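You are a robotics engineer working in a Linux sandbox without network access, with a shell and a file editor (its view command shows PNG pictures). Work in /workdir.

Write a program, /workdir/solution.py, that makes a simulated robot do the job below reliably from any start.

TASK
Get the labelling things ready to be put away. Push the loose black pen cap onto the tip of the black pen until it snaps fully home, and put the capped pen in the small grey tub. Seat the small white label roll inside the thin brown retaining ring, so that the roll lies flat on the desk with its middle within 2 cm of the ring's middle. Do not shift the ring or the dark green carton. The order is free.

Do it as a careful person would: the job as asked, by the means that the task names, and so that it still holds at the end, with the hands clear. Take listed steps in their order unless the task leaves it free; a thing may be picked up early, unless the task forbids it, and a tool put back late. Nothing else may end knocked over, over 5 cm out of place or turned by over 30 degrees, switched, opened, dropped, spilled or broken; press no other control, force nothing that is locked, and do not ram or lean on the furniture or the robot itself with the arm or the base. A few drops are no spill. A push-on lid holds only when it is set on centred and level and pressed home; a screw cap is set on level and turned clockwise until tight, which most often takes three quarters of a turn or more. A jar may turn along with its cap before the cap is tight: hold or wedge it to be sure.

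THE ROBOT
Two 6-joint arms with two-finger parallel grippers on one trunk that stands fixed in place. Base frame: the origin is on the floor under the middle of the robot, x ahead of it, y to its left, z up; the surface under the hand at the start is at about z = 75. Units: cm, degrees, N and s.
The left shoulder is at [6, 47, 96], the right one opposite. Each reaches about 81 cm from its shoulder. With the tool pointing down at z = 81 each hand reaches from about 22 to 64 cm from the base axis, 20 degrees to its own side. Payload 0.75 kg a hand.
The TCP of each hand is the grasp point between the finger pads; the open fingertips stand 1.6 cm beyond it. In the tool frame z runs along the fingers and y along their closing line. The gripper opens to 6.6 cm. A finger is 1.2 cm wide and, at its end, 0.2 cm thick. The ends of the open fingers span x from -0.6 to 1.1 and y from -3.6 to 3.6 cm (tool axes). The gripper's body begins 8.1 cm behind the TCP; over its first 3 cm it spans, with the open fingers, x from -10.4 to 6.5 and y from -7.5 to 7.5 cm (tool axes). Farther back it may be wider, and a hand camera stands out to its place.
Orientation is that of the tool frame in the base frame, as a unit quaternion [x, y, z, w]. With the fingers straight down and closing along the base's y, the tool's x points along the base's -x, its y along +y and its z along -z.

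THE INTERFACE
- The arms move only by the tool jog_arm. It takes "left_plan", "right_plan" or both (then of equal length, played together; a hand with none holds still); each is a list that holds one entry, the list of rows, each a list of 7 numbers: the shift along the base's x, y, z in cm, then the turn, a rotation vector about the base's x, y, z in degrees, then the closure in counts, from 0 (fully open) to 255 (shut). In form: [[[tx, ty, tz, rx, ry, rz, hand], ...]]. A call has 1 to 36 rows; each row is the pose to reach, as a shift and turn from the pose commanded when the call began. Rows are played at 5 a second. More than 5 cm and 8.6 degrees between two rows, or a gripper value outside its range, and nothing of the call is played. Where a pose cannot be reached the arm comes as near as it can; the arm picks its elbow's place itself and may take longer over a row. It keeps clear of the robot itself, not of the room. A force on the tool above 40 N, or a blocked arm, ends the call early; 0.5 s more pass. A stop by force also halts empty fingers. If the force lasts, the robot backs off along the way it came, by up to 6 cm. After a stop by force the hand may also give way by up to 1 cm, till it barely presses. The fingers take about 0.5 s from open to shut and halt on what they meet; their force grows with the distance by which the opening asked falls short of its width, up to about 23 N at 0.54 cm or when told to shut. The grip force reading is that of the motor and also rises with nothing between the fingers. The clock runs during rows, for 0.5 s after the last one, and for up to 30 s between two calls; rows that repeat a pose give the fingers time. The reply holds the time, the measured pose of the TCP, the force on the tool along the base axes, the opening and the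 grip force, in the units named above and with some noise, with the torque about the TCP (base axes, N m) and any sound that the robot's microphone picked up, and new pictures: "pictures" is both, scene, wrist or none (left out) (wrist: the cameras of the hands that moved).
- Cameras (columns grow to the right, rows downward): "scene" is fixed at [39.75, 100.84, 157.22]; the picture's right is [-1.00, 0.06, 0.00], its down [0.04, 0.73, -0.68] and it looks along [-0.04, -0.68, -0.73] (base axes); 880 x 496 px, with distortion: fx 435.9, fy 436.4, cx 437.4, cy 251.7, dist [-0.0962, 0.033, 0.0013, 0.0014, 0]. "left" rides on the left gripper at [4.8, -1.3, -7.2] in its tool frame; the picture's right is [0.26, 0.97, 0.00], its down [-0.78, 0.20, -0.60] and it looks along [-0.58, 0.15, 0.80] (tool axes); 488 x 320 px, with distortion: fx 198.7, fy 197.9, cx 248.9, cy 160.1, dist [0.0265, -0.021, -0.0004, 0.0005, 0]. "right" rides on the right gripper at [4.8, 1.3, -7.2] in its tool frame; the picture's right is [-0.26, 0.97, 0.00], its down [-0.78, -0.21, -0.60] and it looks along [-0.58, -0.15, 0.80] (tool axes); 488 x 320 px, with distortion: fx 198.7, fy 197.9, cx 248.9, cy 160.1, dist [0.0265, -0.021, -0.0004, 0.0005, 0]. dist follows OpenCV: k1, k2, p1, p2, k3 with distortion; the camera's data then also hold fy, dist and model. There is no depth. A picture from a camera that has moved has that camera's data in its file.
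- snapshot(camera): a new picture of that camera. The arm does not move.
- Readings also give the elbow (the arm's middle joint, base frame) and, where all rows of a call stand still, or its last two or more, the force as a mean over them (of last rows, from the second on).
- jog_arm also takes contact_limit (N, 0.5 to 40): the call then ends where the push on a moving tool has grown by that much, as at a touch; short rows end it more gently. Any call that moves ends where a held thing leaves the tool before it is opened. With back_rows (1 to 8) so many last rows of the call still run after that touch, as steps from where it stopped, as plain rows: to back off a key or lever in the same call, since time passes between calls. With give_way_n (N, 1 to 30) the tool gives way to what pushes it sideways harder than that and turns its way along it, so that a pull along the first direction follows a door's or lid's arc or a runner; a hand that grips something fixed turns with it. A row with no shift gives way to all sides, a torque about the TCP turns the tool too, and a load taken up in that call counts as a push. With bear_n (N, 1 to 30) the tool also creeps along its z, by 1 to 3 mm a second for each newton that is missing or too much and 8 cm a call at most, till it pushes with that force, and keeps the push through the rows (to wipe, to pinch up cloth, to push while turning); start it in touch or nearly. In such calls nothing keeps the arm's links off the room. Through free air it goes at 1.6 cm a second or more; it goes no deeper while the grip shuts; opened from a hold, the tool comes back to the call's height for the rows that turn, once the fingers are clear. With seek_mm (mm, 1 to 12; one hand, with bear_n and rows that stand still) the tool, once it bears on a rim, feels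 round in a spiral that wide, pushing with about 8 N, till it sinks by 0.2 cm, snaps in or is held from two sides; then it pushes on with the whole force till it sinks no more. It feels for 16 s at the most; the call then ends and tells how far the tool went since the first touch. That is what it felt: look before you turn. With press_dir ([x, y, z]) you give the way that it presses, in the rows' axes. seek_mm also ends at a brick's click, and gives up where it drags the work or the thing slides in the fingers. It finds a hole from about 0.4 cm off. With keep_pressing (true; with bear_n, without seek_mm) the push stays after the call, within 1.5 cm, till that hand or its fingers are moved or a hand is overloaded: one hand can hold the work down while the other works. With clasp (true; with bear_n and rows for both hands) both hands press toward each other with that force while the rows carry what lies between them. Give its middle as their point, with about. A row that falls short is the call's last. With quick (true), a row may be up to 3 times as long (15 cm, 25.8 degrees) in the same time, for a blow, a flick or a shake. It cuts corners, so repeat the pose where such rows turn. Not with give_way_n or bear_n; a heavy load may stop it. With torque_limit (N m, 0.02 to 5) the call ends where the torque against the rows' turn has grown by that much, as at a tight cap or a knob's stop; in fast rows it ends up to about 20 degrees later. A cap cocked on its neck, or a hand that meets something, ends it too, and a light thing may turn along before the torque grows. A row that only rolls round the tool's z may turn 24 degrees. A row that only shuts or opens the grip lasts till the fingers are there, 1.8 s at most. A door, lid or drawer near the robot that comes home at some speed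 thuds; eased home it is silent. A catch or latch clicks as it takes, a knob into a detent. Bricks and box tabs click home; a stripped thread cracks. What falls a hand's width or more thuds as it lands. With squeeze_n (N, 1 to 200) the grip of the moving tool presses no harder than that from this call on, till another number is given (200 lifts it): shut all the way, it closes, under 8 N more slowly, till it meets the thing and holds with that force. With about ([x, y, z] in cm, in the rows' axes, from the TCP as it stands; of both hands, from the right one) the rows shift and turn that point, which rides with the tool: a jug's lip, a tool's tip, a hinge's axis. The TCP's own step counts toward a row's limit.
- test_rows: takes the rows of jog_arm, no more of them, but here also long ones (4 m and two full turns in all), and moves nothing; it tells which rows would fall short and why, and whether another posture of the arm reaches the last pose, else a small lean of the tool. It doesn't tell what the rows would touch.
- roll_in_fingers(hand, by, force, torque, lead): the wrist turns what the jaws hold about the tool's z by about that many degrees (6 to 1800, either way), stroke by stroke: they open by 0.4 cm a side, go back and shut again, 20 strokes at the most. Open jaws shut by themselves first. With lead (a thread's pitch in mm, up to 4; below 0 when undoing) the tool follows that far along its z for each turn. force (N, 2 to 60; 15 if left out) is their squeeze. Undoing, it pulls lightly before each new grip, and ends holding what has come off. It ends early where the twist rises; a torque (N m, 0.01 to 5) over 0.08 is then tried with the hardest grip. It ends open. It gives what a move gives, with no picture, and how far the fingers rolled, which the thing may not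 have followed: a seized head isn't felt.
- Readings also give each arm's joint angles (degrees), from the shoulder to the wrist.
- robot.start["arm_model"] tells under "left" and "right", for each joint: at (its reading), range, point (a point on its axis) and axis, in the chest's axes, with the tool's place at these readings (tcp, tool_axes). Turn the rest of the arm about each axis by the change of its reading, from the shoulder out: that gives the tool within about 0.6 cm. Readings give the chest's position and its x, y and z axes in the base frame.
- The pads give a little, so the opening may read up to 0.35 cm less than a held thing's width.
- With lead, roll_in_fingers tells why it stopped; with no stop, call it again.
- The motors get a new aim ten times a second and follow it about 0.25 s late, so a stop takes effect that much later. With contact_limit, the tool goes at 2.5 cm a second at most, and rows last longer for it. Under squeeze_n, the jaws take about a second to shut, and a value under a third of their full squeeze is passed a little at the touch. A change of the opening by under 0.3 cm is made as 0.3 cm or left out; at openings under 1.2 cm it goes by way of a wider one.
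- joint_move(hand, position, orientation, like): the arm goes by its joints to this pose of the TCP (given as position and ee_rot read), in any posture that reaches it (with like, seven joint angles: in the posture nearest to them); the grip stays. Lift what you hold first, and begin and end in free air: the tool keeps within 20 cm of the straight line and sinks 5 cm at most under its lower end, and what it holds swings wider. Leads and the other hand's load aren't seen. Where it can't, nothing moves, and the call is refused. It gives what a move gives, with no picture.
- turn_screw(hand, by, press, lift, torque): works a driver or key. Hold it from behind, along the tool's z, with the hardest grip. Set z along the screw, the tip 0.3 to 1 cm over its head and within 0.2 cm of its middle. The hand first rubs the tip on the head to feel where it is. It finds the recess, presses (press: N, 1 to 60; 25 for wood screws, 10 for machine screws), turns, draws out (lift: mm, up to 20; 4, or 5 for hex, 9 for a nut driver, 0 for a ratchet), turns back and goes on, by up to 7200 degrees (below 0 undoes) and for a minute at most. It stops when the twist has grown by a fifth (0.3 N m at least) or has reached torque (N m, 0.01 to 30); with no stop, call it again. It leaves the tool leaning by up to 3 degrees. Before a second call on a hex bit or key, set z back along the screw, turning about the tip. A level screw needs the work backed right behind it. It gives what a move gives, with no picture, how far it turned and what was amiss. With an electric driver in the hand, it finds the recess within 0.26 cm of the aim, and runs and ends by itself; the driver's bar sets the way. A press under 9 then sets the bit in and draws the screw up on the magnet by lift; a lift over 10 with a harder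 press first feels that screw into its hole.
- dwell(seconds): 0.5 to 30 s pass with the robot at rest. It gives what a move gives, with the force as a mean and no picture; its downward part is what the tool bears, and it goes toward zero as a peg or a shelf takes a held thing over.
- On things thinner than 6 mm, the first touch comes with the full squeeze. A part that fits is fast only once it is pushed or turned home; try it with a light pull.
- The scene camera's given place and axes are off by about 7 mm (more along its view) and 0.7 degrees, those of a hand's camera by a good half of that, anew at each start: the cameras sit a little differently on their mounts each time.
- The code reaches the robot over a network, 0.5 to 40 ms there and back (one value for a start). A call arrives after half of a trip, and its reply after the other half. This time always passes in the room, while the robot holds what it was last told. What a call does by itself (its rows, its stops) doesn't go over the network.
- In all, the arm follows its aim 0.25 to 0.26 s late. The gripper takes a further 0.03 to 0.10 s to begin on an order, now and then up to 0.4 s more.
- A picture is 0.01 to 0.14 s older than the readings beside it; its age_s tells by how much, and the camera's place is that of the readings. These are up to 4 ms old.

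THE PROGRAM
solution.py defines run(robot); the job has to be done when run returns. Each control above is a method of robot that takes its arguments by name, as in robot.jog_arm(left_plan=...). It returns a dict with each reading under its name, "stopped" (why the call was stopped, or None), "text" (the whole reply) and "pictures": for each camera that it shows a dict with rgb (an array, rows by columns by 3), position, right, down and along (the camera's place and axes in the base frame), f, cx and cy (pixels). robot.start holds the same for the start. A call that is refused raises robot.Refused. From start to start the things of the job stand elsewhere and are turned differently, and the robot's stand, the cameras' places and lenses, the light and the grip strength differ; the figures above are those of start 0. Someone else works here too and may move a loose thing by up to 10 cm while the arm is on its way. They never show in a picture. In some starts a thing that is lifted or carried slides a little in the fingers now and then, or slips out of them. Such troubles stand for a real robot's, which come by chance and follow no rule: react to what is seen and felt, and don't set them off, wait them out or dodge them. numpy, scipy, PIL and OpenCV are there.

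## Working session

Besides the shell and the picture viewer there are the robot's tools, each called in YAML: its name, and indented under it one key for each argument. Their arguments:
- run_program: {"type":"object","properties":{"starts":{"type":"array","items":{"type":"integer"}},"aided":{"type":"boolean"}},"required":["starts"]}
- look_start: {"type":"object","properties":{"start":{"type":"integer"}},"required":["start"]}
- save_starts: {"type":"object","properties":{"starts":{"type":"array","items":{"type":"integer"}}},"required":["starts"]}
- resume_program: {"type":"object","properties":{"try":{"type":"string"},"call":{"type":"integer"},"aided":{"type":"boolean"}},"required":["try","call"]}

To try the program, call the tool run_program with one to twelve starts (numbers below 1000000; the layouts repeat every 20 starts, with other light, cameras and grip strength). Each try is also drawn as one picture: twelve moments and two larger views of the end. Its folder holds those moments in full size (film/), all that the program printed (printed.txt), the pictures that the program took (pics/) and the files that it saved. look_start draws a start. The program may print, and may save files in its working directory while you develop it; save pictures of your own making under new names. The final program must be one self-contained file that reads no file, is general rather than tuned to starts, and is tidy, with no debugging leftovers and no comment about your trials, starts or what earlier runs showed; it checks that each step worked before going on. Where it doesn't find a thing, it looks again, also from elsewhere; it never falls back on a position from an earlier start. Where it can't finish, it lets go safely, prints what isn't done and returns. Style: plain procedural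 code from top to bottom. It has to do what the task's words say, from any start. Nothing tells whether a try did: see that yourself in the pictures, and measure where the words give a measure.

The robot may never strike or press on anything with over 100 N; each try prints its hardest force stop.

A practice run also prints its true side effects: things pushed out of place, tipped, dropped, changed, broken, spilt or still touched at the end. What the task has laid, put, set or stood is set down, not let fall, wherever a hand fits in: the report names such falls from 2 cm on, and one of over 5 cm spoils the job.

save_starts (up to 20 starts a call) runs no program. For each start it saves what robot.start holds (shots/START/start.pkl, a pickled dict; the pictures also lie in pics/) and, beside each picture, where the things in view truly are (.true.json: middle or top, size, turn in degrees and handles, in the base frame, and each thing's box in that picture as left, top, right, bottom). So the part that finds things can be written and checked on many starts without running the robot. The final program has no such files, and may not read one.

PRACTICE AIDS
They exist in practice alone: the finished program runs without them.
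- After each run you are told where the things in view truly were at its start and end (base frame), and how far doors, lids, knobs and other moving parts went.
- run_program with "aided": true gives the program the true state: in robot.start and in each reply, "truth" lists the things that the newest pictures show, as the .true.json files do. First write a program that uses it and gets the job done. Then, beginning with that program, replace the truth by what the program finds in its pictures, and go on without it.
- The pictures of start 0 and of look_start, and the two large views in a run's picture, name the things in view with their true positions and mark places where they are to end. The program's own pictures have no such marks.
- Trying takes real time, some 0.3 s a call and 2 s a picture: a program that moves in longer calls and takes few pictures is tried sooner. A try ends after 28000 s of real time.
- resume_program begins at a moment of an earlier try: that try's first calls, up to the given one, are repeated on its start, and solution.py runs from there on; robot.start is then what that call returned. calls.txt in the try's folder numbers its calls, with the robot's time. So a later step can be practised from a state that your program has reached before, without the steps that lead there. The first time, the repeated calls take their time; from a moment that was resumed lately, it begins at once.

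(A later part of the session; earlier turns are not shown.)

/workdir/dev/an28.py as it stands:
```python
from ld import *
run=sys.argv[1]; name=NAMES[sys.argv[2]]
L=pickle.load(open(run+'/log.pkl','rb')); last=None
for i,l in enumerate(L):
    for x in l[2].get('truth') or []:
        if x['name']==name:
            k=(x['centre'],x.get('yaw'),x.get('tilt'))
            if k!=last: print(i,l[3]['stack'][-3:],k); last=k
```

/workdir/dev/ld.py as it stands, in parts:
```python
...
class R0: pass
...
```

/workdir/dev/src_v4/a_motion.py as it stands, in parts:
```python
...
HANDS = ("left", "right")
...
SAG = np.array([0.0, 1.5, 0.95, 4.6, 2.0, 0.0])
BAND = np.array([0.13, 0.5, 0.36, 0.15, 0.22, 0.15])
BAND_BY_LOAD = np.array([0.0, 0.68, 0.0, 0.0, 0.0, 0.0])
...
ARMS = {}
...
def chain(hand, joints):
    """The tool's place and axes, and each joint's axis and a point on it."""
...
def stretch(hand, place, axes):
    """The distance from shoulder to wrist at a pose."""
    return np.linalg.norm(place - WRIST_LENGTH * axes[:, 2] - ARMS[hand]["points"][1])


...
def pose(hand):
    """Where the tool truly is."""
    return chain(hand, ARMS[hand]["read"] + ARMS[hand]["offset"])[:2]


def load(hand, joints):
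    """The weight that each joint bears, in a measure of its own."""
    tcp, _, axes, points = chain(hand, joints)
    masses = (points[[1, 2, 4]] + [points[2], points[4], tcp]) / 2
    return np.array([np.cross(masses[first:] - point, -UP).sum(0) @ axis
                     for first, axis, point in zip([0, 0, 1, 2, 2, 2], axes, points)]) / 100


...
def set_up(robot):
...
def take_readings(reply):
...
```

```bash
cd /workdir/dev; cat > an50.py <<'E'
from ld import *
run=sys.argv[1]; a,b=int(sys.argv[2]),int(sys.argv[3])
L=pickle.load(open(run+'/log.pkl','rb'))
for i,l in enumerate(L[a:b],a):
    T={x['name']:x for x in l[2].get('truth') or []}
    p,c=T.get('gel pen'),T.get('pen cap')
    o=l[2]
    print(i,l[0][:4],l[3]['stack'][-3:-1] if l[0]!='snapshot' else l[1]['camera'],'pen',p and (p['centre'],p.get('yaw'),p.get('tilt')),'cap',c and (c['centre'],c.get('yaw'),c.get('tilt')),o.get('left_finger_gap'),o.get('right_finger_gap'),o.get('left_wrist_force'),o.get('right_wrist_force'))
E
python3 an50.py ../runs/028_start50 66 116 | cut -c1-230; cat crop.py mont.py
```

```text
66 jog_ ['settle', 'nudge'] pen ([41.2, 29.3, 99.8], 177.0, 89) cap ([52.7, -8.4, 85.7], -1.0, 90) 0.84 2.18 [9.5, -0.8, -2.0] [-18.1, -7.9, 2.5]
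67 jog_ ['settle', 'nudge'] pen ([41.2, 29.4, 99.8], 177.0, 89) cap ([52.7, -8.4, 85.7], -1.0, 90) 0.84 2.18 [8.9, 0.1, -1.6] [21.3, 10.1, -5.2]
68 jog_ ['settle', 'nudge'] pen ([41.2, 29.4, 99.8], 177.0, 89) cap ([52.7, -8.4, 85.7], -1.0, 90) 0.84 2.18 [9.1, -0.8, -2.1] [0.4, 0.7, -8.8]
69 jog_ ['glide', 'follow'] pen ([41.2, 29.4, 99.8], 177.0, 89) cap ([52.7, -8.4, 85.7], -1.0, 90) 0.84 2.18 [9.1, -1.1, -2.1] [-11.1, -5.9, 3.2]
70 jog_ ['glide', 'follow'] pen ([41.2, 29.4, 99.9], 177.0, 89) cap ([52.7, -8.4, 85.7], -1.0, 90) 0.84 2.21 [8.1, -1.5, -2.3] [4.2, -0.9, 8.3]
71 snap right pen ([41.2, 29.4, 99.9], 177.0, 89) cap ([52.7, -8.4, 85.7], -1.0, 90) None None None None
72 jog_ ['take', 'set_gap'] pen ([41.2, 29.4, 99.9], 177.0, 89) cap ([52.7, -8.3, 85.9], -1.0, 90) 0.84 1.05 [8.2, 0.2, -1.9] [-2.7, -1.9, 1.7]
73 jog_ ['glide', 'follow'] pen ([41.2, 29.4, 99.9], 177.0, 89) cap ([52.5, -8.2, 90.5], -1.0, 90) 0.84 1.05 [6.5, -1.2, -1.6] [1.1, 1.0, -8.7]
74 jog_ ['swing', 'follow'] pen ([41.2, 29.4, 99.9], 177.0, 89) cap ([42.8, -4.0, 94.4], 0.0, 91) 0.84 1.05 [7.6, -0.2, -1.7] [13.9, 10.7, -4.3]
75 jog_ ['swing', 'follow'] pen ([43.3, 14.2, 94.7], 172.0, 88) cap ([42.8, -4.0, 94.5], 0.0, 91) 0.84 1.05 [-19.4, 6.8, 1.1] [11.9, 9.1, -3.9]
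76 jog_ ['glide', 'follow'] pen ([43.3, 10.7, 94.3], 174.0, 89) cap ([42.9, -0.6, 94.6], 0.0, 91) 0.84 1.05 [-19.2, 9.0, 1.9] [-8.8, -11.2, 1.6]
77 jog_ ['glide', 'follow'] pen ([43.3, 10.7, 94.2], 176.0, 89) cap ([42.8, -0.5, 94.5], 0.0, 91) 0.84 1.05 [-15.3, 7.1, 0.8] [-7.6, -7.9, 2.2]
78 snap left pen ([43.3, 10.7, 94.2], 176.0, 89) cap ([42.8, -0.5, 94.5], 0.0, 91) None None None None
79 snap right pen ([43.3, 10.7, 94.2], 176.0, 89) cap ([42.8, -0.5, 94.5], 0.0, 91) None None None None
80 jog_ ['glide', 'follow'] pen ([43.2, 9.7, 94.1], 177.0, 89) cap ([43.0, 0.4, 94.5], 0.0, 91) 0.84 1.05 [-17.2, 8.5, 1.1] [-10.8, -10.9, 0.1]
81 jog_ ['relax', 'follow'] pen ([43.2, 9.7, 94.1], 177.0, 89) cap ([42.9, 0.5, 94.5], 0.0, 91) 0.84 1.05 [-15.7, 8.4, 2.2] [5.9, 7.1, -0.3]
82 snap left pen ([43.2, 9.7, 94.1], 177.0, 89) cap ([42.9, 0.5, 94.5], 0.0, 91) None None None None
83 snap right pen ([43.2, 9.7, 94.1], 177.0, 89) cap ([42.9, 0.5, 94.5], 0.0, 91) None None None None
84 jog_ ['glide', 'follow'] pen ([42.9, 8.9, 94.7], -178.0, 90) cap ([42.9, 0.5, 94.5], 0.0, 91) 0.84 1.05 [21.9, -9.0, -4.1] [2.2, 3.1, -1.3]
85 snap left pen ([42.9, 8.9, 94.7], -178.0, 90) cap ([42.9, 0.5, 94.5], 0.0, 91) None None None None
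86 snap right pen ([42.9, 8.9, 94.7], -178.0, 90) cap ([42.9, 0.5, 94.5], 0.0, 91) None None None None
87 jog_ ['glide', 'follow'] pen ([42.9, 8.9, 94.6], -177.0, 91) cap ([42.9, 0.5, 94.5], 0.0, 91) 0.84 1.05 [-17.6, 7.9, -0.3] [2.3, 3.1, -1.6]
88 jog_ ['thread', 'nudge'] pen ([43.0, 8.8, 94.8], -178.0, 90) cap ([42.9, 0.5, 94.5], 0.0, 91) 0.84 1.05 [-21.1, 9.8, 1.3] [2.1, 2.2, -2.1]
89 jog_ ['thread', 'nudge'] pen ([42.9, 8.6, 94.7], -178.0, 90) cap ([42.9, 0.5, 94.5], 0.0, 91) 0.84 1.05 [-18.4, 9.1, 1.2] [3.0, 3.1, -0.4]
90 jog_ ['thread', 'nudge'] pen ([43.0, 8.5, 94.8], -179.0, 90) cap ([42.9, 0.5, 94.5], 0.0, 91) 0.84 1.05 [-20.3, 9.2, 1.1] [2.0, 2.3, -1.5]
91 jog_ ['thread', 'nudge'] pen ([43.0, 8.3, 94.7], -179.0, 90) cap ([42.9, 0.5, 94.5], 0.0, 91) 0.84 1.05 [-20.8, 11.0, 0.6] [2.1, 2.9, -1.7]
92 jog_ ['thread', 'nudge'] pen ([43.0, 8.1, 94.7], -180.0, 90) cap ([42.9, 0.5, 94.5], 0.0, 91) 0.84 1.05 [1.9, -0.9, 4.2] [2.9, 2.6, -1.1]
93 jog_ ['thread', 'nudge'] pen ([42.9, 8.0, 94.7], -180.0, 90) cap ([42.9, 0.5, 94.6], 0.0, 91) 0.84 1.05 [-18.1, 10.0, 0.7] [2.1, 2.6, -0.1]
94 jog_ ['thread', 'nudge'] pen ([42.9, 7.8, 94.7], 180.0, 90) cap ([42.9, 0.5, 94.6], 0.0, 91) 0.84 1.05 [-17.6, 10.3, 1.1] [2.5, 1.7, -0.6]
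95 jog_ ['thread', 'nudge'] pen ([43.1, 7.6, 94.8], 179.0, 90) cap ([42.9, 0.5, 94.6], 0.0, 91) 0.84 1.05 [-20.4, 9.7, -0.3] [1.6, 2.0, -0.7]
96 jog_ ['thread', 'nudge'] pen ([43.1, 7.4, 94.6], 178.0, 90) cap ([42.9, 0.5, 94.6], 0.0, 91) 0.84 1.05 [-20.8, 11.1, -0.3] [1.6, 1.8, -1.7]
97 jog_ ['press', 'nudge'] pen ([43.0, 7.3, 94.6], 178.0, 90) cap ([43.0, 0.5, 94.4], 3.0, 95) 0.84 0.88 [-0.8, 2.2, 3.5] [-9.0, -11.3, 1.8]
98 jog_ ['press', 'nudge'] pen ([43.1, 7.3, 94.6], 178.0, 90) cap ([43.0, 0.6, 94.4], 3.0, 95) 0.84 0.88 [1.3, 4.2, 3.6] [-9.4, -14.9, 3.0]
99 jog_ ['press', 'nudge'] pen ([43.1, 7.3, 94.6], 178.0, 90) cap ([43.1, 0.6, 94.4], 3.0, 95) 0.84 0.88 [-14.5, 12.2, 1.6] [-11.9, -17.7, 1.8]
100 jog_ ['press', 'nudge'] pen ([43.2, 7.3, 94.6], 178.0, 90) cap ([43.1, 0.6, 94.4], 3.0, 95) 0.84 0.88 [-14.0, 14.5, 0.8] [-1.7, -8.2, -9.9]
101 jog_ ['press', 'nudge'] pen ([43.2, 7.3, 94.7], 178.0, 90) cap ([43.1, 0.7, 94.5], 3.0, 95) 0.84 0.88 [-4.2, 10.7, 2.0] [6.1, -2.0, -7.1]
102 jog_ ['press', 'nudge'] pen ([43.2, 7.3, 94.7], 178.0, 90) cap ([43.1, 0.7, 94.5], 3.0, 95) 0.84 0.88 [-23.1, 22.7, 0.4] [9.3, -0.8, -5.5]
103 jog_ ['press', 'nudge'] pen ([43.2, 7.3, 94.7], 178.0, 90) cap ([43.1, 0.7, 94.5], 3.0, 95) 0.84 0.88 [-16.2, 23.0, 2.3] [0.0, -15.1, 4.1]
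104 jog_ ['press', 'nudge'] pen ([43.2, 7.3, 94.7], 178.0, 90) cap ([43.1, 0.7, 94.5], 3.0, 95) 0.84 0.88 [2.2, 14.1, 3.4] [-4.9, -19.6, 2.9]
105 jog_ ['press', 'nudge'] pen ([43.1, 7.3, 94.5], 178.0, 90) cap ([43.0, 0.7, 94.3], 3.0, 95) 0.84 0.88 [-3.0, 4.4, 2.4] [0.0, -4.1, 2.3]
106 snap right pen ([43.1, 7.3, 94.5], 178.0, 90) cap ([43.0, 0.7, 94.3], 3.0, 95) None None None None
107 jog_ ['relax', 'follow'] pen ([43.1, 7.3, 94.6], 179.0, 90) cap ([43.0, 0.7, 94.3], 3.0, 95) 0.84 0.88 [-14.2, 7.1, -3.8] [0.7, -1.5, 3.6]
108 jog_ ['relax', 'follow'] pen ([43.1, 7.3, 94.5], 180.0, 90) cap ([43.1, 0.7, 94.2], 2.0, 95) 0.84 0.88 [-11.2, 7.2, -2.0] [3.1, 4.0, -1.4]
109 jog_ ['glide', 'follow'] pen ([43.1, 9.5, 94.5], 179.0, 90) cap ([43.0, 0.7, 94.3], 2.0, 95) 0.84 0.88 [23.1, -11.2, -2.4] [2.9, 3.5, -2.5]
110 jog_ ['relax', 'follow'] pen ([43.1, 9.5, 94.5], 180.0, 90) cap ([43.0, 0.7, 94.3], 2.0, 95) 0.84 0.88 [22.4, -11.1, -3.9] [3.4, 3.5, -2.0]
111 snap left pen ([43.1, 9.5, 94.5], 180.0, 90) cap ([43.0, 0.7, 94.3], 2.0, 95) None None None None
112 snap right pen ([43.1, 9.5, 94.5], 180.0, 90) cap ([43.0, 0.7, 94.3], 2.0, 95) None None None None
113 jog_ ['glide', 'follow'] pen ([42.9, 9.1, 94.6], -180.0, 90) cap ([43.0, 0.7, 94.3], 2.0, 95) 0.84 0.88 [23.3, -9.4, -3.9] [2.1, 4.1, -1.4]
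114 snap left pen ([42.9, 9.1, 94.6], -180.0, 90) cap ([43.0, 0.7, 94.3], 2.0, 95) None None None None
115 snap right pen ([42.9, 9.1, 94.6], -180.0, 90) cap ([43.0, 0.7, 94.3], 2.0, 95) None None None None
from ld import *
def crop(v,c,r,size=400,gamma=0.6):
    x,y=c; s=size/(2*r)
    M=np.array([[s,0,size/2-s*x],[0,s,size/2-s*y]])
    im=cv2.warpAffine(np.ascontiguousarray(v['rgb'][...,::-1]),M,(size,size),flags=cv2.INTER_CUBIC)
    return (255*(im/255.)**gamma).astype(np.uint8),M
def draw(v,edges,place,axes,size=400,r=None,gamma=0.6):
    px,_,_=contour(v,edges,place,axes)
    if len(px)==0: return np.zeros((size,size,3),np.uint8)
    c=(px.max(0)+px.min(0))/2; r=r or max(25,(px.max(0)-px.min(0)).max()*0.6)
    im,M=crop(v,c,r,size,gamma)
    for q in px@M[:,:2].T+M[:,2]: cv2.circle(im,tuple(np.round(q*16).astype(int)),18,(0,0,255),-1,16,4)
    return im
def unwrap(v,place,axes,x0,x1,hw=1.2,s=100,gamma=0.6):
    a=axes[:,0]; u=unit(np.cross(a,v['eye']-place))
    X,Y=np.meshgrid(np.arange(x0,x1,1/s),np.arange(-hw,hw,1/s))
    p=project(v,place+X[...,None]*a+Y[...,None]*u).astype(np.float32)
    im=cv2.remap(np.ascontiguousarray(v['rgb'][...,::-1]),p[...,0],p[...,1],cv2.INTER_CUBIC)
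    im=(255*(im/255.)**gamma).astype(np.uint8)
    for x in np.arange(np.ceil(x0*2)/2,x1,0.5):
        for y in (-1,-0.5,0,0.5,1): cv2.circle(im,(int(round((x-x0)*s)),int(round((y+hw)*s))),2 if x%1==0 else 1,(0,255,255) if x else (0,0,255),-1)
    return im
import sys,cv2,numpy as np
def mont(ims,cols,out,scale=1,gamma=1,labels=None):
    o=[]
    for i,im in enumerate(ims):
        if isinstance(im,str): im=cv2.imread(im)
        im=(255*(im/255.)**gamma).astype(np.uint8)
        if scale!=1: im=cv2.resize(im,None,fx=scale,fy=scale,interpolation=cv2.INTER_CUBIC if scale>1 else cv2.INTER_AREA)
        im=np.ascontiguousarray(im)
        if labels: cv2.putText(im,str(labels[i]),(3,14),0,0.5,(0,255,255),1)
        o.append(im)
    H=max(i.shape[0] for i in o);W=max(i.shape[1] for i in o)
    o=[cv2.copyMakeBorder(i,0,H-i.shape[0],0,W-i.shape[1],0) for i in o]
    while len(o)%cols:o.append(o[0]*0)
    cv2.imwrite(out,np.vstack([np.hstack(o[i:i+cols]) for i in range(0,len(o),cols)]))
if __name__=='__main__':
    mont(sys.argv[4:],int(sys.argv[1]),'/workdir/v/a.png',float(sys.argv[2]),float(sys.argv[3]),[a.split('/')[-1] for a in sys.argv[4:]])
```

```bash
cd /workdir/dev; cat > an51.py <<'E'
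from ld import *
import os
for run in sorted(glob.glob('/workdir/runs/02[1-8]_*')):
    if not os.path.exists(run+'/log.pkl'): continue
    L=pickle.load(open(run+'/log.pkl','rb'))
    idx=[i for i,l in enumerate(L) if 'press' in l[3]['stack']]
    if not idx: continue
    a=idx[0]; b=a
    while b+1 in idx: b+=1
    def tr(i):
        T={x['name']:x for x in L[i][2].get('truth') or []}; p,c=T.get('gel pen'),T.get('pen cap')
        if not(p and c): return None
        return 'yaw %3d tilt %3d d %.1f'%((p['yaw']-c['yaw'])%360-180,p['tilt']+c['tilt']-180,np.linalg.norm(np.subtract(p['centre'],c['centre'])))
    g=[i for i,l in enumerate(L[:a]) if l[3]['stack'][-3:]==['take','set_gap','play'] and 'right_plan' in l[1] and l[1]['right_plan'][0][0][6]==255][-1]
    T=[{x['name']:x for x in L[i][2].get('truth') or []}.get('pen cap',{}).get('centre') for i in (g-2,g)]
    print(os.path.basename(run),'dz',T[0] and T[1] and round(T[1][2]-T[0][2],1),'gapR',L[g][2]['right_finger_gap'],L[a-1][2]['right_finger_gap'],L[b][2]['right_finger_gap'],'F',L[a-1][2]['right_grip_force'],'gapL',L[a-1][2]['left_finger_gap'],'before',tr(a-1),'| at end',tr(b-2),'| n',b-a,'snap' if any('snap' in L[i][2]['text'].split('heard')[-1] and 'heard' in L[i][2]['text'] for i in range(a,b+1)) else 'NO')
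E
python3 an51.py
```

```text
021_start1 dz 0.1 gapR 1.12 1.12 1.12 F 21.8 gapL 0.84 before yaw -12 tilt  -1 d 6.8 | at end yaw -12 tilt  -1 d 6.5 | n 6 snap
021_start11 dz 0.1 gapR 1.11 1.11 1.11 F 22.7 gapL 0.87 before yaw  -7 tilt  -1 d 6.8 | at end yaw  -5 tilt   0 d 6.7 | n 4 snap
021_start2 dz 0.1 gapR 1.12 1.08 1.12 F 33.0 gapL 0.83 before yaw  -4 tilt   0 d 6.8 | at end yaw  -5 tilt   0 d 6.7 | n 5 snap
021_start3 dz 0.1 gapR 1.08 1.08 1.08 F 33.3 gapL 0.84 before yaw  -9 tilt   0 d 6.7 | at end yaw  -8 tilt   0 d 6.8 | n 4 snap
021_start4 dz 0.2 gapR 0.89 0.89 0.89 F 33.1 gapL 0.84 before yaw  -1 tilt   1 d 6.7 | at end yaw  -1 tilt   1 d 6.7 | n 5 snap
023_start10 dz 0.0 gapR 1.12 1.12 1.12 F 33.2 gapL 0.86 before yaw  -4 tilt   2 d 6.8 | at end yaw  -2 tilt   1 d 6.7 | n 4 snap
023_start11 dz 0.1 gapR 1.08 1.08 1.05 F 22.9 gapL 0.87 before yaw  -6 tilt  -1 d 6.8 | at end yaw  -6 tilt   0 d 6.8 | n 4 snap
023_start13 dz 0.2 gapR 1.09 0.91 0.91 F 33.3 gapL 0.85 before yaw   2 tilt   3 d 6.7 | at end yaw   4 tilt   4 d 6.7 | n 2 snap
023_start15 dz 0.2 gapR 0.9 0.9 0.9 F 22.1 gapL 0.86 before yaw  -4 tilt   1 d 6.8 | at end yaw  -4 tilt   0 d 6.7 | n 4 snap
023_start9 dz 0.1 gapR 1.08 1.08 1.08 F 32.9 gapL 0.84 before yaw -12 tilt  -3 d 6.7 | at end yaw  -9 tilt  -2 d 6.7 | n 3 snap
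024_start16 dz 0.1 gapR 1.09 1.09 1.09 F 28.9 gapL 0.84 before yaw  -3 tilt   2 d 6.8 | at end yaw  -2 tilt   2 d 6.8 | n 4 snap
024_start17 dz 0.1 gapR 1.13 1.13 1.13 F 32.8 gapL 0.84 before yaw  -4 tilt   1 d 6.8 | at end yaw  -3 tilt   1 d 6.8 | n 4 snap
024_start19 dz 0.2 gapR 1.06 1.06 1.06 F 32.7 gapL 0.84 before yaw  -3 tilt   0 d 6.8 | at end yaw  -3 tilt   1 d 6.7 | n 5 snap
024_start6 dz 0.2 gapR 1.08 1.08 1.08 F 24.0 gapL 0.87 before yaw  -1 tilt   2 d 6.8 | at end yaw  -1 tilt   2 d 6.8 | n 5 snap
025_start1 dz 0.3 gapR 0.9 0.9 0.9 F 22.4 gapL 0.86 before yaw  -3 tilt   2 d 6.8 | at end yaw  -3 tilt   3 d 6.7 | n 3 snap
025_start2 dz 0.0 gapR 1.12 1.12 1.12 F 32.6 gapL 0.83 before yaw  -4 tilt   1 d 6.9 | at end yaw  -4 tilt   0 d 6.8 | n 3 snap
025_start3 dz 0.1 gapR 1.08 1.08 1.08 F 33.2 gapL 0.84 before yaw  -4 tilt   2 d 6.8 | at end yaw  -4 tilt   1 d 6.7 | n 4 snap
025_start4 dz 0.1 gapR 1.1 1.1 1.1 F 33.1 gapL 0.84 before yaw  49 tilt   2 d 6.7 | at end yaw  48 tilt   2 d 6.8 | n 4 snap
025_start5 dz 0.1 gapR 1.1 1.1 1.1 F 22.3 gapL 0.87 before yaw  -2 tilt   2 d 6.9 | at end yaw  -2 tilt   2 d 6.7 | n 5 snap
025_start8 dz 0.3 gapR 1.09 1.09 1.09 F 33.2 gapL 0.83 before yaw  -9 tilt  -1 d 6.8 | at end yaw  -8 tilt  -1 d 6.7 | n 3 snap
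026_start25 dz 0.0 gapR 1.12 1.12 1.12 F 28.3 gapL 0.85 before yaw  -4 tilt   1 d 7.0 | at end yaw  -5 tilt   1 d 6.8 | n 4 snap
026_start32 dz 0.2 gapR 0.88 0.88 0.88 F 31.0 gapL 0.86 before yaw  -1 tilt   1 d 6.9 | at end yaw  -1 tilt   1 d 6.7 | n 5 snap
026_start34 dz 0.1 gapR 1.13 1.13 1.13 F 23.0 gapL 0.85 before yaw  -4 tilt   2 d 6.8 | at end yaw  -2 tilt   2 d 6.7 | n 5 snap
026_start35 dz 0.0 gapR 1.12 1.12 1.12 F 33.1 gapL 0.85 before yaw  -8 tilt  -1 d 6.8 | at end yaw  -7 tilt  -1 d 6.7 | n 4 snap
026_start39 dz 0.1 gapR 1.1 1.1 1.1 F 27.1 gapL 0.85 before yaw  -2 tilt   1 d 6.9 | at end yaw  -1 tilt   1 d 6.8 | n 4 snap
028_start41 dz 0.1 gapR 1.1 1.1 1.1 F 32.0 gapL 0.83 before yaw  -2 tilt   2 d 6.9 | at end yaw  -2 tilt   2 d 6.7 | n 4 snap
028_start43 dz 0.2 gapR 1.09 1.09 1.09 F 27.9 gapL 0.86 before yaw  -1 tilt   3 d 7.0 | at end yaw   1 tilt   3 d 6.8 | n 4 snap
028_start44 dz 0.1 gapR 1.11 1.11 1.11 F 33.2 gapL 0.84 before yaw  -2 tilt   1 d 6.8 | at end yaw  -2 tilt   1 d 6.7 | n 4 snap
028_start46 dz 0.0 gapR 1.13 1.13 1.13 F 32.9 gapL 0.84 before yaw  -5 tilt   0 d 6.9 | at end yaw  -5 tilt   0 d 6.7 | n 4 snap
028_start47 dz 0.2 gapR 0.91 0.91 0.91 F 33.5 gapL 0.84 before yaw   0 tilt   1 d 6.9 | at end yaw   0 tilt   1 d 6.7 | n 5 snap
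028_start49 dz 0.2 gapR 1.06 1.06 1.06 F 33.4 gapL 0.84 before yaw  -4 tilt   0 d 6.8 | at end yaw  -2 tilt   1 d 6.8 | n 4 snap
028_start50 dz 0.2 gapR 1.05 1.05 0.88 F 33.2 gapL 0.84 before yaw  -2 tilt   1 d 6.9 | at end yaw  -5 tilt   5 d 6.6 | n 8 NO
028_start52 dz 0.2 gapR 0.89 0.89 0.89 F 33.0 gapL 0.84 before yaw   2 tilt   3 d 6.9 | at end yaw   3 tilt   2 d 6.8 | n 4 snap
```

```bash
cd /workdir/dev; cat > an52.py <<'E'
from ld import *
run=sys.argv[1]; a,b=int(sys.argv[2]),int(sys.argv[3]); h=sys.argv[4]
L=pickle.load(open(run+'/log.pkl','rb')); r=R0(); r.start=L[0][2]; set_up(r)
for hh in HANDS: ARMS[hh]['offset'],ARMS[hh]['mount']=L[-1][3]['cal'][hh]
for i in range(a,b):
    if 'left_ee_rot' not in L[i][2]: continue
    take_readings(L[i][2]); st=L[i+1][3]['state'][0][h]
    nxt=L[i][3]['state'][0][h]
    aim=st['aim']; rd=ARMS[h]['read']
    print(i,L[i][3]['stack'][-3:-1],'tcp',pose(h)[0],'read',rd,'read-aim-sag',rd-aim-SAG*load(h,rd),'way',nxt['way'],'bias',nxt['bias'])
print('band',BAND+BAND_BY_LOAD*np.abs(load(h,rd)),'stretch',stretch(h,*pose(h)))
E
python3 an52.py ../runs/028_start50 35 50 left; grep -E "down|grasp" ../runs/028_start52/notes.txt | head -5;  python3 an52.py ../runs/028_start52 35 46 left; python3 an28.py ../runs/028_start52 carton; grep -E "^(4[3-9]|5|6)[0-9]* " ../runs/028_start50/notes.txt | grep -v thread | grep -E "^[4-6][0-9][0-9]" | grep -v press | cut -c1-200 | tail -50
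```

```text
35 ['swing', 'follow'] tcp [56.48  1.14 89.15] read [  50.04   52.28   50.23  -38.58   48.8  -108.62] read-aim-sag [-0.13 -1.56  1.53 -0.77 -1.29  1.14] way [ 1.  1. -1.  1.  1. -1.] bias [-0.08 -0.22  0.95 -0.69 -0.96  0.91]
36 ['take', 'set_gap'] tcp [56.51  1.05 89.26] read [  50.04   52.46   49.59  -38.13   49.14 -108.98] read-aim-sag [-0.14 -1.38  0.9  -0.32 -0.95  0.78] way [ 1.  1. -1.  1.  1. -1.] bias [-0.03 -0.25  1.11 -0.64 -1.04  0.97]
37 ['glide', 'follow'] tcp [57.73 -0.35 88.  ] read [  50.02   59.53   38.26  -35.95   52.43 -112.68] read-aim-sag [ 0.16 -2.04  2.2  -0.69 -1.52  1.1 ] way [-1.  1. -1.  1.  1. -1.] bias [-0.03 -0.25  1.11 -0.64 -1.04  0.97]
38 ['glide', 'follow'] tcp [57.95 -0.51 87.64] read [  50.01   60.21   37.95  -36.74   51.59 -111.82] read-aim-sag [ 0.19 -2.1   1.78 -0.64 -1.34  0.9 ] way [-1.  1. -1. -1. -1.  1.] bias [ 0.01 -0.57  1.53 -0.57 -1.22  0.96]
39 ['settle', 'nudge'] tcp [57.9  -0.26 86.94] read [  49.83   60.14   39.16  -36.67   50.96 -111.89] read-aim-sag [ 0.04 -2.17  1.86 -0.57 -1.97  0.84] way [-1.  1.  1. -1. -1.  1.] bias [ 0.04 -0.71  1.45 -0.72 -1.46  1.02]
40 ['settle', 'nudge'] tcp [57.8  -0.15 86.79] read [  49.88   60.34   38.82  -36.43   51.73 -111.99] read-aim-sag [-0.21  0.88  1.52 -0.33 -1.2   0.73] way [ 1. -1.  1. -1. -1.  1.] bias [ 0.04 -0.71  1.45 -0.72 -1.46  1.02]
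41 ['settle', 'nudge'] tcp [57.87 -0.39 87.38] read [  50.07   60.15   38.53  -37.15   51.56 -111.31] read-aim-sag [-0.06  0.73  2.39 -1.05 -1.37  1.41] way [ 1. -1. -1. -1. -1.  1.] bias [ 0.04 -0.71  1.45 -0.72 -1.46  1.02]
42 ['settle', 'nudge'] tcp [58.01 -0.53 87.63] read [  49.96   60.32   37.75  -36.62   51.53 -111.93] read-aim-sag [ 0.11 -1.84  1.61 -0.51 -1.4   0.79] way [-1.  1. -1. -1. -1.  1.] bias [ 0.04 -0.71  1.45 -0.72 -1.46  1.02]
43 ['settle', 'nudge'] tcp [57.84 -0.23 86.98] read [  49.89   60.22   38.83  -36.54   51.49 -112.01] read-aim-sag [ 0.04  0.84  1.35 -0.44 -1.44  0.71] way [-1. -1.  1. -1. -1.  1.] bias [ 0.04 -0.71  1.45 -0.72 -1.46  1.02]
44 ['settle', 'nudge'] tcp [57.9  -0.36 87.37] read [  49.91   60.11   38.46  -36.5    51.5  -111.76] read-aim-sag [-0.22  0.76  1.93 -0.4  -1.43  0.96] way [ 1. -1. -1. -1. -1.  1.] bias [ 0.04 -0.71  1.45 -0.72 -1.46  1.02]
45 ['glide', 'follow'] tcp [57.94 -0.27 86.88] read [  49.91   60.64   38.31  -36.89   51.59 -111.52] read-aim-sag [-0.14 -1.96  1.88 -0.77 -1.75  1.01] way [ 1.  1. -1. -1.  1.  1.] bias [ 0.04 -0.71  1.45 -0.72 -1.46  1.02]
46 ['glide', 'follow'] tcp [57.81 -0.2  86.36] read [  49.94   60.86   38.67  -36.81   51.53 -111.6 ] read-aim-sag [-0.15 -1.84  1.42 -0.66 -1.17  0.76] way [ 1.  1.  1. -1. -1.  1.] bias [ 0.01 -0.65  1.5  -0.86 -1.51  1.12]
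48 ['take', 'set_gap'] tcp [57.9  -0.21 86.44] read [  49.92   61.05   38.22  -36.87   51.7  -111.6 ] read-aim-sag [-0.17 -1.66  0.97 -0.72 -1.    0.76] way [ 1.  1.  1. -1. -1.  1.] bias [-0.01 -0.55  1.69 -0.82 -1.43  0.97]
49 ['glide', 'follow'] tcp [56.42  1.67 91.25] read [  49.91   50.22   50.04  -37.61   51.07 -110.4 ] read-aim-sag [-0.15  1.3   0.65 -0.82 -1.4   1.41] way [ 1. -1.  1. -1.  1. -1.] bias [-0.01 -0.55  1.69 -0.82 -1.43  0.97]
band [0.13 1.29 0.36 0.15 0.22 0.15] stretch 57.161921390932726
28 grasp 0 45 -5 True 0.24
34 grasp 0 45 -5 True 0.24
40 down [0.15, -0.04, 0.52]
41 down [-0.03, 0.1, -0.23]
47 grasp 0 45 0 True 0.4
35 ['swing', 'follow'] tcp [55.34  1.45 89.48] read [  50.69   51.66   50.64  -38.66   50.91 -110.47] read-aim-sag [-0.04  0.86  0.77 -0.78 -0.47  0.97] way [ 1. -1.  1. -1. -1. -1.] bias [ 0.1  -0.2   0.79 -0.59 -0.56  0.88]
36 ['take', 'set_gap'] tcp [55.32  1.43 89.51] read [  50.71   51.62   50.66  -38.63   50.9  -110.59] read-aim-sag [-0.03  0.82  0.79 -0.75 -0.48  0.85] way [ 1. -1.  1. -1. -1. -1.] bias [ 0.09 -0.37  1.03 -0.83 -0.65  0.84]
37 ['glide', 'follow'] tcp [56.86 -0.61 87.94] read [  50.82   62.49   32.28  -35.1    57.3  -116.04] read-aim-sag [ 0.07 -0.93  0.05 -0.99  0.11  0.8 ] way [ 1.  1. -1.  1.  1. -1.] bias [ 0.09 -0.37  1.03 -0.83 -0.65  0.84]
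38 ['glide', 'follow'] tcp [56.9  -0.82 87.64] read [  50.76   62.49   32.91  -35.01   56.02 -115.91] read-aim-sag [ 0.35  1.81 -1.11 -0.18  0.47 -0.25] way [-1. -1.  1. -1. -1.  1.] bias [ 0.17  0.05  0.61 -0.83 -0.23  0.71]
39 ['settle', 'nudge'] tcp [56.86 -0.56 87.41] read [  50.65   61.74   34.78  -35.4    55.25 -115.05] read-aim-sag [ 0.32  1.2   0.2  -0.57 -0.3   0.61] way [-1. -1.  1. -1. -1.  1.] bias [ 0.2   0.35  0.19 -0.48  0.1   0.29]
40 ['glide', 'follow'] tcp [57.02 -0.62 87.38] read [  50.63   62.04   34.47  -35.84   54.92 -114.55] read-aim-sag [ 0.25 -1.14  0.53 -0.5  -0.02  0.43] way [-1.  1. -1. -1. -1.  1.] bias [ 0.2   0.35  0.19 -0.48  0.1   0.29]
41 ['glide', 'follow'] tcp [56.85 -0.48 86.63] read [  50.76   62.33   35.21  -36.37   54.86 -113.89] read-aim-sag [ 0.07 -1.1   0.34 -1.01 -0.49  1.03] way [ 1.  1.  1. -1.  1.  1.] bias [ 0.15  0.24  0.17 -0.6  -0.13  0.49]
43 ['take', 'set_gap'] tcp [56.88 -0.38 86.66] read [  50.66   62.29   35.13  -36.09   55.09 -114.22] read-aim-sag [-0.04 -1.14  0.26 -0.73 -0.27  0.7 ] way [ 1.  1.  1. -1.  1.  1.] bias [ 0.18  0.24  0.54 -0.99 -0.23  0.91]
44 ['glide', 'follow'] tcp [54.97  1.79 92.05] read [  50.68   48.67   51.25  -37.05   52.58 -112.48] read-aim-sag [ 0.08  1.17  0.13 -0.44 -0.29  0.2 ] way [ 1. -1.  1. -1. -1.  1.] bias [ 0.18  0.24  0.54 -0.99 -0.23  0.91]
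45 ['swing', 'follow'] tcp [47.09 25.93 94.95] read [17.31 17.53 90.62 26.24 66.3  19.01] read-aim-sag [ 0.29  1.25 -0.51 -0.16 -0.22 -0.44] way [-1. -1.  1.  1.  1.  1.] bias [ 0.2  -0.01  0.51 -0.72 -0.43  0.52]
band [0.13 1.05 0.36 0.15 0.22 0.15] stretch 46.64083087259078
0 [] ([53.0, -5.0, 80.1], -90.0, 0)
43 ['take', 'set_gap', 'play'] ([53.0, -5.3, 80.1], -91.0, 0)
560 failed round
563 back 7.35 [-0.02, 0.0, 0.28]
566 gauge pen 0.65 51 0.67 64 moved [-0.04, 0.0, 0.03] [-0.08, -0.32]
566 gauge cap 0.52 29 0.41 24 moved [0.25, 0.16, 0.02] [0.03, -0.0]
569 gauge pen 0.64 51 0.69 64 moved [-0.02, -0.01, -0.05] [0.16, 0.18]
569 gauge cap 0.53 28 0.51 24 moved [0.07, 0.01, -0.04] [0.09, -0.0]
599 failed round
602 back 7.34 [-0.0, 0.0, 0.06]
611 down [0.12, -0.03, 0.38]
612 down [0.01, -0.03, 0.08]
617 TROUBLE cap_pen there is no place to lay the cap
618 grasp 0 45 0 True 0.4
625 seen pen [54.22, -3.08, 85.48] -14.3
625 grasp 0 45 0 True 0.4
634 down [-0.01, 0.0, 0.31]
635 down [0.06, 0.08, 0.08]
637 gap pen 0.84
640 REPLY jog_arm attempt/cap_pen/join/travel/glide/follow/play stopped in row 5 (left hand): the force on the tool passed its limit at 40 N (the readings are from after the stop) (hand on the other a
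640 TROUBLE cap_pen stopped in row 5 (left hand): the force on the tool passed its limit at 40 N (the readings are from after the stop) (hand on the other arm); the commanded pose is now the measured 
652 gauge pen 0.57 51 0.7 28 moved [0.04, -0.0, -0.02] [-0.69, 0.72]
657 gauge pen 0.53 51 0.68 58 moved [-0.13, 0.01, 0.07] [0.05, -0.88]
657 gauge cap 0.43 27 0.33 24 moved [0.11, 0.02, -0.78] [-0.39, 0.04]
658 failed round
661 back 7.39 [0.1, -0.0, 0.13]
664 gauge pen 0.52 51 0.68 62 moved [-0.01, 0.01, 0.04] [-0.16, -0.04]
664 gauge cap 0.47 27 0.36 24 moved [0.07, 0.02, -0.79] [-0.32, 0.02]
665 failed round
668 back 7.37 [0.01, 0.0, 0.13]
671 gauge pen 0.53 51 0.7 60 moved [0.01, 0.0, 0.01] [-0.02, -0.22]
671 gauge cap 0.46 27 0.38 24 moved [0.03, 0.05, -0.77] [-0.42, 0.03]
672 failed round
675 back 7.43 [0.05, 0.0, 0.06]
678 gauge pen 0.54 51 0.7 60 moved [0.01, -0.0, -0.02] [0.05, -0.13]
678 gauge cap 0.38 30 0.37 24 moved [0.49, -0.08, -0.81] [-0.4, 0.03]
679 failed round
682 back 7.37 [0.03, -0.0, -0.2]
693 down [-0.1, -0.07, 0.29]
694 down [0.05, -0.01, 0.01]
699 TROUBLE cap_pen there is no place to lay the cap
699 TROUBLE empty_hands there is no place to lay the cap
699 TROUBLE empty_hands there is no place to lay the cap
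699 TROUBLE empty_hands there is no place to lay the cap
699 TROUBLE empty_hands there is no place to lay the cap
699 TROUBLE empty_hands there is no place to lay the cap
699 TROUBLE empty_hands there is no place to lay the cap
699 TROUBLE empty_hands there is no place to lay the cap
699 TROUBLE empty_hands there is no place to lay the cap
699 TROUBLE empty_hands there is no place to lay the cap
699 TROUBLE empty_hands there is no place to lay the cap
699 cpu 46.39
```

```bash
cd /workdir/dev; python3 - <<'E'
from ld import *
for run,a,b in (('028_start50',30,50),('028_start52',35,45),('028_start43',35,43)):
    L=pickle.load(open('/workdir/runs/'+run+'/log.pkl','rb')); r=R0(); r.start=L[0][2]; set_up(r)
    print(run, ARMS['left']['range'].tolist())
    for i in range(a,b):
        o=L[i][2]
        if 'left_ee_rot' not in o: continue
        take_readings(o); aim=L[i+1][3]['state'][0]['left']['aim']
        print(i,L[i][3]['stack'][-3],o['time'],o['left_joint angles'],ARMS['left']['read'],'aim',aim,round(stretch('left',*chain('left',aim)[:2]),1),o['left_wrist_force'],len(L[i][1].get('left_plan',[[]])[0]))
E
```

```text
028_start50 [[-175.0, 175.0], [-104.0, 70.0], [2.0, 178.0], [-175.0, 175.0], [-105.0, 126.0], [-175.0, 175.0]]
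31 swing 72.3 [48.4, 40.8, 0.0, 63.3, -39.3, 46.3, -108.0] [  48.42   40.85   63.24  -39.3    46.26 -108.04] aim [  48.41   38.19   62.05  -38.9    47.29 -108.95] 54.7 [15.6, -20.4, -3.3] 4
33 swing 74.1 [49.8, 51.4, 0.0, 51.9, -39.4, 48.3, -107.7] [  49.8    51.5    51.8   -39.36   48.28 -107.69] aim [  50.01   51.25   50.06  -39.01   49.35 -108.46] 57.1 [-15.6, 20.2, -0.1] 6
35 swing 79.1 [50.0, 52.2, 0.0, 50.3, -38.6, 48.7, -108.6] [  50.04   52.28   50.23  -38.58   48.8  -108.62] aim [  50.18   52.07   48.23  -38.02   50.03 -109.76] 57.5 [-14.0, 18.7, 1.1] 2
36 take 80.4 [50.0, 52.4, 0.0, 49.8, -38.3, 49.0, -108.9] [  50.04   52.46   49.59  -38.13   49.14 -108.98] aim [  50.18   52.07   48.23  -38.02   50.03 -109.76] 57.5 [-12.7, 15.6, 1.3] 3
37 glide 81.3 [50.0, 59.5, 0.0, 38.3, -36.0, 52.4, -112.6] [  50.02   59.53   38.26  -35.95   52.43 -112.68] aim [  49.87   59.74   35.59  -35.47   53.87 -113.78] 59.2 [-18.1, 23.4, 0.0] 2
38 glide 82.0 [50.0, 60.2, 0.0, 37.9, -36.7, 51.6, -111.9] [  50.01   60.21   37.95  -36.74   51.59 -111.82] aim [  49.83   60.48   35.69  -36.31   52.86 -112.72] 59.2 [-1.4, -0.5, 4.3] 1
39 settle 82.8 [49.9, 60.2, 0.0, 39.0, -36.7, 51.2, -111.8] [  49.83   60.14   39.16  -36.67   50.96 -111.89] aim [  49.79   60.48   36.83  -36.31   52.86 -112.72] 59.1 [2.1, -2.6, 4.7] 1
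40 settle 83.5 [49.9, 60.3, 0.0, 39.0, -36.5, 51.6, -112.0] [  49.88   60.34   38.82  -36.43   51.73 -111.99] aim [  50.09   57.63   36.83  -36.31   52.86 -112.72] 59.1 [4.2, -3.5, -7.0] 1
41 settle 84.2 [50.1, 60.2, 0.0, 38.4, -37.1, 51.6, -111.3] [  50.07   60.15   38.53  -37.15   51.56 -111.31] aim [  50.13   57.59   35.67  -36.31   52.86 -112.72] 59.2 [4.4, -3.4, -7.2] 1
42 settle 84.9 [50.0, 60.3, 0.0, 37.7, -36.7, 51.5, -111.9] [  49.96   60.32   37.75  -36.62   51.53 -111.93] aim [  49.85   60.33   35.67  -36.31   52.86 -112.72] 59.2 [-13.9, 17.5, 2.2] 1
43 settle 85.6 [49.8, 60.3, 0.0, 38.7, -36.4, 51.5, -112.2] [  49.89   60.22   38.83  -36.54   51.49 -112.01] aim [  49.85   57.56   37.    -36.31   52.86 -112.72] 59.1 [21.3, -26.2, -4.2] 1
44 settle 86.4 [49.9, 60.2, 0.0, 38.3, -36.4, 51.5, -111.9] [  49.91   60.11   38.46  -36.5    51.5  -111.76] aim [  50.13   57.52   36.06  -36.31   52.86 -112.72] 59.2 [0.9, -0.3, -7.1] 1
45 glide 87.3 [49.9, 60.5, 0.0, 38.6, -37.0, 51.4, -111.4] [  49.91   60.64   38.31  -36.89   51.59 -111.52] aim [  50.05   60.77   35.95  -36.33   53.27 -112.52] 59.2 [-13.1, 17.9, 3.4] 1
46 glide 88.0 [49.9, 61.0, 0.0, 38.5, -36.7, 51.6, -111.8] [  49.94   60.86   38.67  -36.81   51.53 -111.6 ] aim [  50.09   60.87   36.78  -36.36   52.63 -112.36] 59.1 [-17.5, 20.8, 4.2] 1
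48 take 89.4 [49.9, 61.0, 0.0, 38.3, -36.8, 51.6, -111.7] [  49.92   61.05   38.22  -36.87   51.7  -111.6 ] aim [  50.09   60.87   36.78  -36.36   52.63 -112.36] 59.1 [-12.2, 15.2, 4.3] 3
49 glide 91.1 [49.9, 50.1, 0.0, 50.1, -37.6, 51.0, -110.4] [  49.91   50.22   50.04  -37.61   51.07 -110.4 ] aim [  50.06   47.18   48.92  -37.     52.4  -111.81] 57.3 [19.1, -22.3, -4.4] 6
028_start52 [[-175.0, 175.0], [-104.0, 70.0], [2.0, 178.0], [-175.0, 175.0], [-105.0, 126.0], [-175.0, 175.0]]
35 swing 81.0 [50.7, 51.7, 0.0, 50.6, -38.7, 50.9, -110.4] [  50.69   51.66   50.64  -38.66   50.91 -110.47] aim [  50.74   49.05   49.4   -38.09   51.31 -111.44] 57.3 [19.6, -23.9, -2.7] 2
36 take 82.5 [50.7, 51.6, 0.0, 50.6, -38.7, 50.9, -110.6] [  50.71   51.62   50.66  -38.63   50.9  -110.59] aim [  50.74   49.05   49.4   -38.09   51.31 -111.44] 57.3 [13.8, -17.0, -3.5] 3
37 glide 83.5 [50.8, 62.3, 0.0, 32.7, -35.1, 57.1, -115.9] [  50.82   62.49   32.28  -35.1    57.3  -116.04] aim [  50.75   61.58   31.75  -34.33   57.12 -116.84] 59.6 [-18.4, 23.4, 0.6] 2
38 glide 84.2 [50.8, 62.6, 0.0, 32.7, -35.0, 56.2, -116.0] [  50.76   62.49   32.91  -35.01   56.02 -115.91] aim [  50.41   58.83   33.55  -35.05   55.48 -115.66] 59.4 [11.8, -14.4, -5.1] 1
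39 settle 84.9 [50.6, 61.8, 0.0, 34.7, -35.4, 55.3, -115.0] [  50.65   61.74   34.78  -35.4    55.25 -115.05] aim [  50.34   58.7    34.11  -35.05   55.48 -115.66] 59.4 [22.3, -29.4, -3.3] 1
40 glide 85.6 [50.6, 62.0, 0.0, 34.5, -35.9, 55.0, -114.5] [  50.63   62.04   34.47  -35.84   54.92 -114.55] aim [  50.38   61.34   33.47  -35.55   54.87 -114.97] 59.4 [-18.5, 23.3, 2.4] 1
41 glide 86.7 [50.8, 62.3, 0.0, 35.4, -36.4, 54.7, -113.9] [  50.76   62.33   35.21  -36.37   54.86 -113.89] aim [  50.69   61.59   34.4   -35.58   55.29 -114.92] 59.4 [-6.5, 11.3, 3.4] 2
43 take 88.0 [50.7, 62.3, 0.0, 35.2, -36.1, 55.0, -114.2] [  50.66   62.29   35.13  -36.09   55.09 -114.22] aim [  50.69   61.59   34.4   -35.58   55.29 -114.92] 59.4 [-14.2, 18.8, 1.7] 3
44 glide 89.8 [50.7, 48.6, 0.0, 51.3, -37.0, 52.5, -112.5] [  50.68   48.67   51.25  -37.05   52.58 -112.48] aim [  50.61   45.77   50.65  -36.82   52.8  -112.68] 57.0 [19.2, -24.2, -1.5] 6
028_start43 [[-175.0, 175.0], [-104.0, 70.0], [2.0, 178.0], [-175.0, 175.0], [-105.0, 126.0], [-175.0, 175.0]]
35 swing 79.6 [53.5, 43.7, 0.0, 66.2, -47.8, 50.0, -102.3] [  53.52   43.74   66.09  -47.72   50.05 -102.27] aim [  53.83   43.54   64.72  -47.45   51.29 -102.72] 54.1 [-7.9, 11.3, 2.0] 2
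36 take 80.9 [53.6, 43.7, 0.0, 66.2, -47.8, 50.3, -102.1] [  53.55   43.7    66.23  -47.82   50.15 -102.07] aim [  53.83   43.54   64.72  -47.45   51.29 -102.72] 54.1 [-5.7, 7.9, 3.4] 3
37 glide 81.7 [53.8, 44.9, 0.0, 66.9, -49.0, 49.5, -99.9] [ 53.79  44.84  66.98 -49.04  49.52 -99.84] aim [  53.92   44.63   66.26  -48.54   49.81 -100.8 ] 53.7 [2.9, -3.2, 6.1] 1
38 glide 82.4 [53.8, 45.4, 0.0, 67.2, -49.1, 48.4, -99.5] [ 53.75  45.49  67.15 -49.11  48.45 -99.51] aim [  53.57   45.22   66.54  -48.98   48.91 -100.19] 53.7 [1.5, -3.7, 5.4] 1
39 settle 83.2 [53.6, 45.4, 0.0, 67.4, -49.2, 48.4, -99.5] [ 53.61  45.45  67.41 -49.28  48.36 -99.56] aim [  53.45   42.68   66.59  -48.98   48.91 -100.19] 53.7 [8.8, -13.3, -6.4] 1
40 settle 83.9 [53.6, 45.4, 0.0, 67.4, -49.2, 48.4, -99.6] [ 53.58  45.42  67.42 -49.24  48.3  -99.47] aim [  53.45   42.63   65.79  -48.98   48.91 -100.19] 53.8 [0.0, 0.2, -7.2] 1
41 glide 84.6 [53.6, 45.5, 0.0, 67.4, -49.7, 47.9, -99.1] [ 53.6   45.46  67.51 -49.74  47.82 -99.02] aim [ 53.76  45.41  66.   -49.4   48.72 -99.76] 53.8 [-4.5, 8.1, 4.2] 1
42 glide 85.6 [53.6, 45.9, 0.0, 67.4, -49.8, 48.2, -98.6] [ 53.64  45.94  67.38 -49.89  48.19 -98.56] aim [ 53.8   45.78  65.97 -49.54  49.27 -99.45] 53.8 [-8.9, 14.6, 4.1] 2
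```

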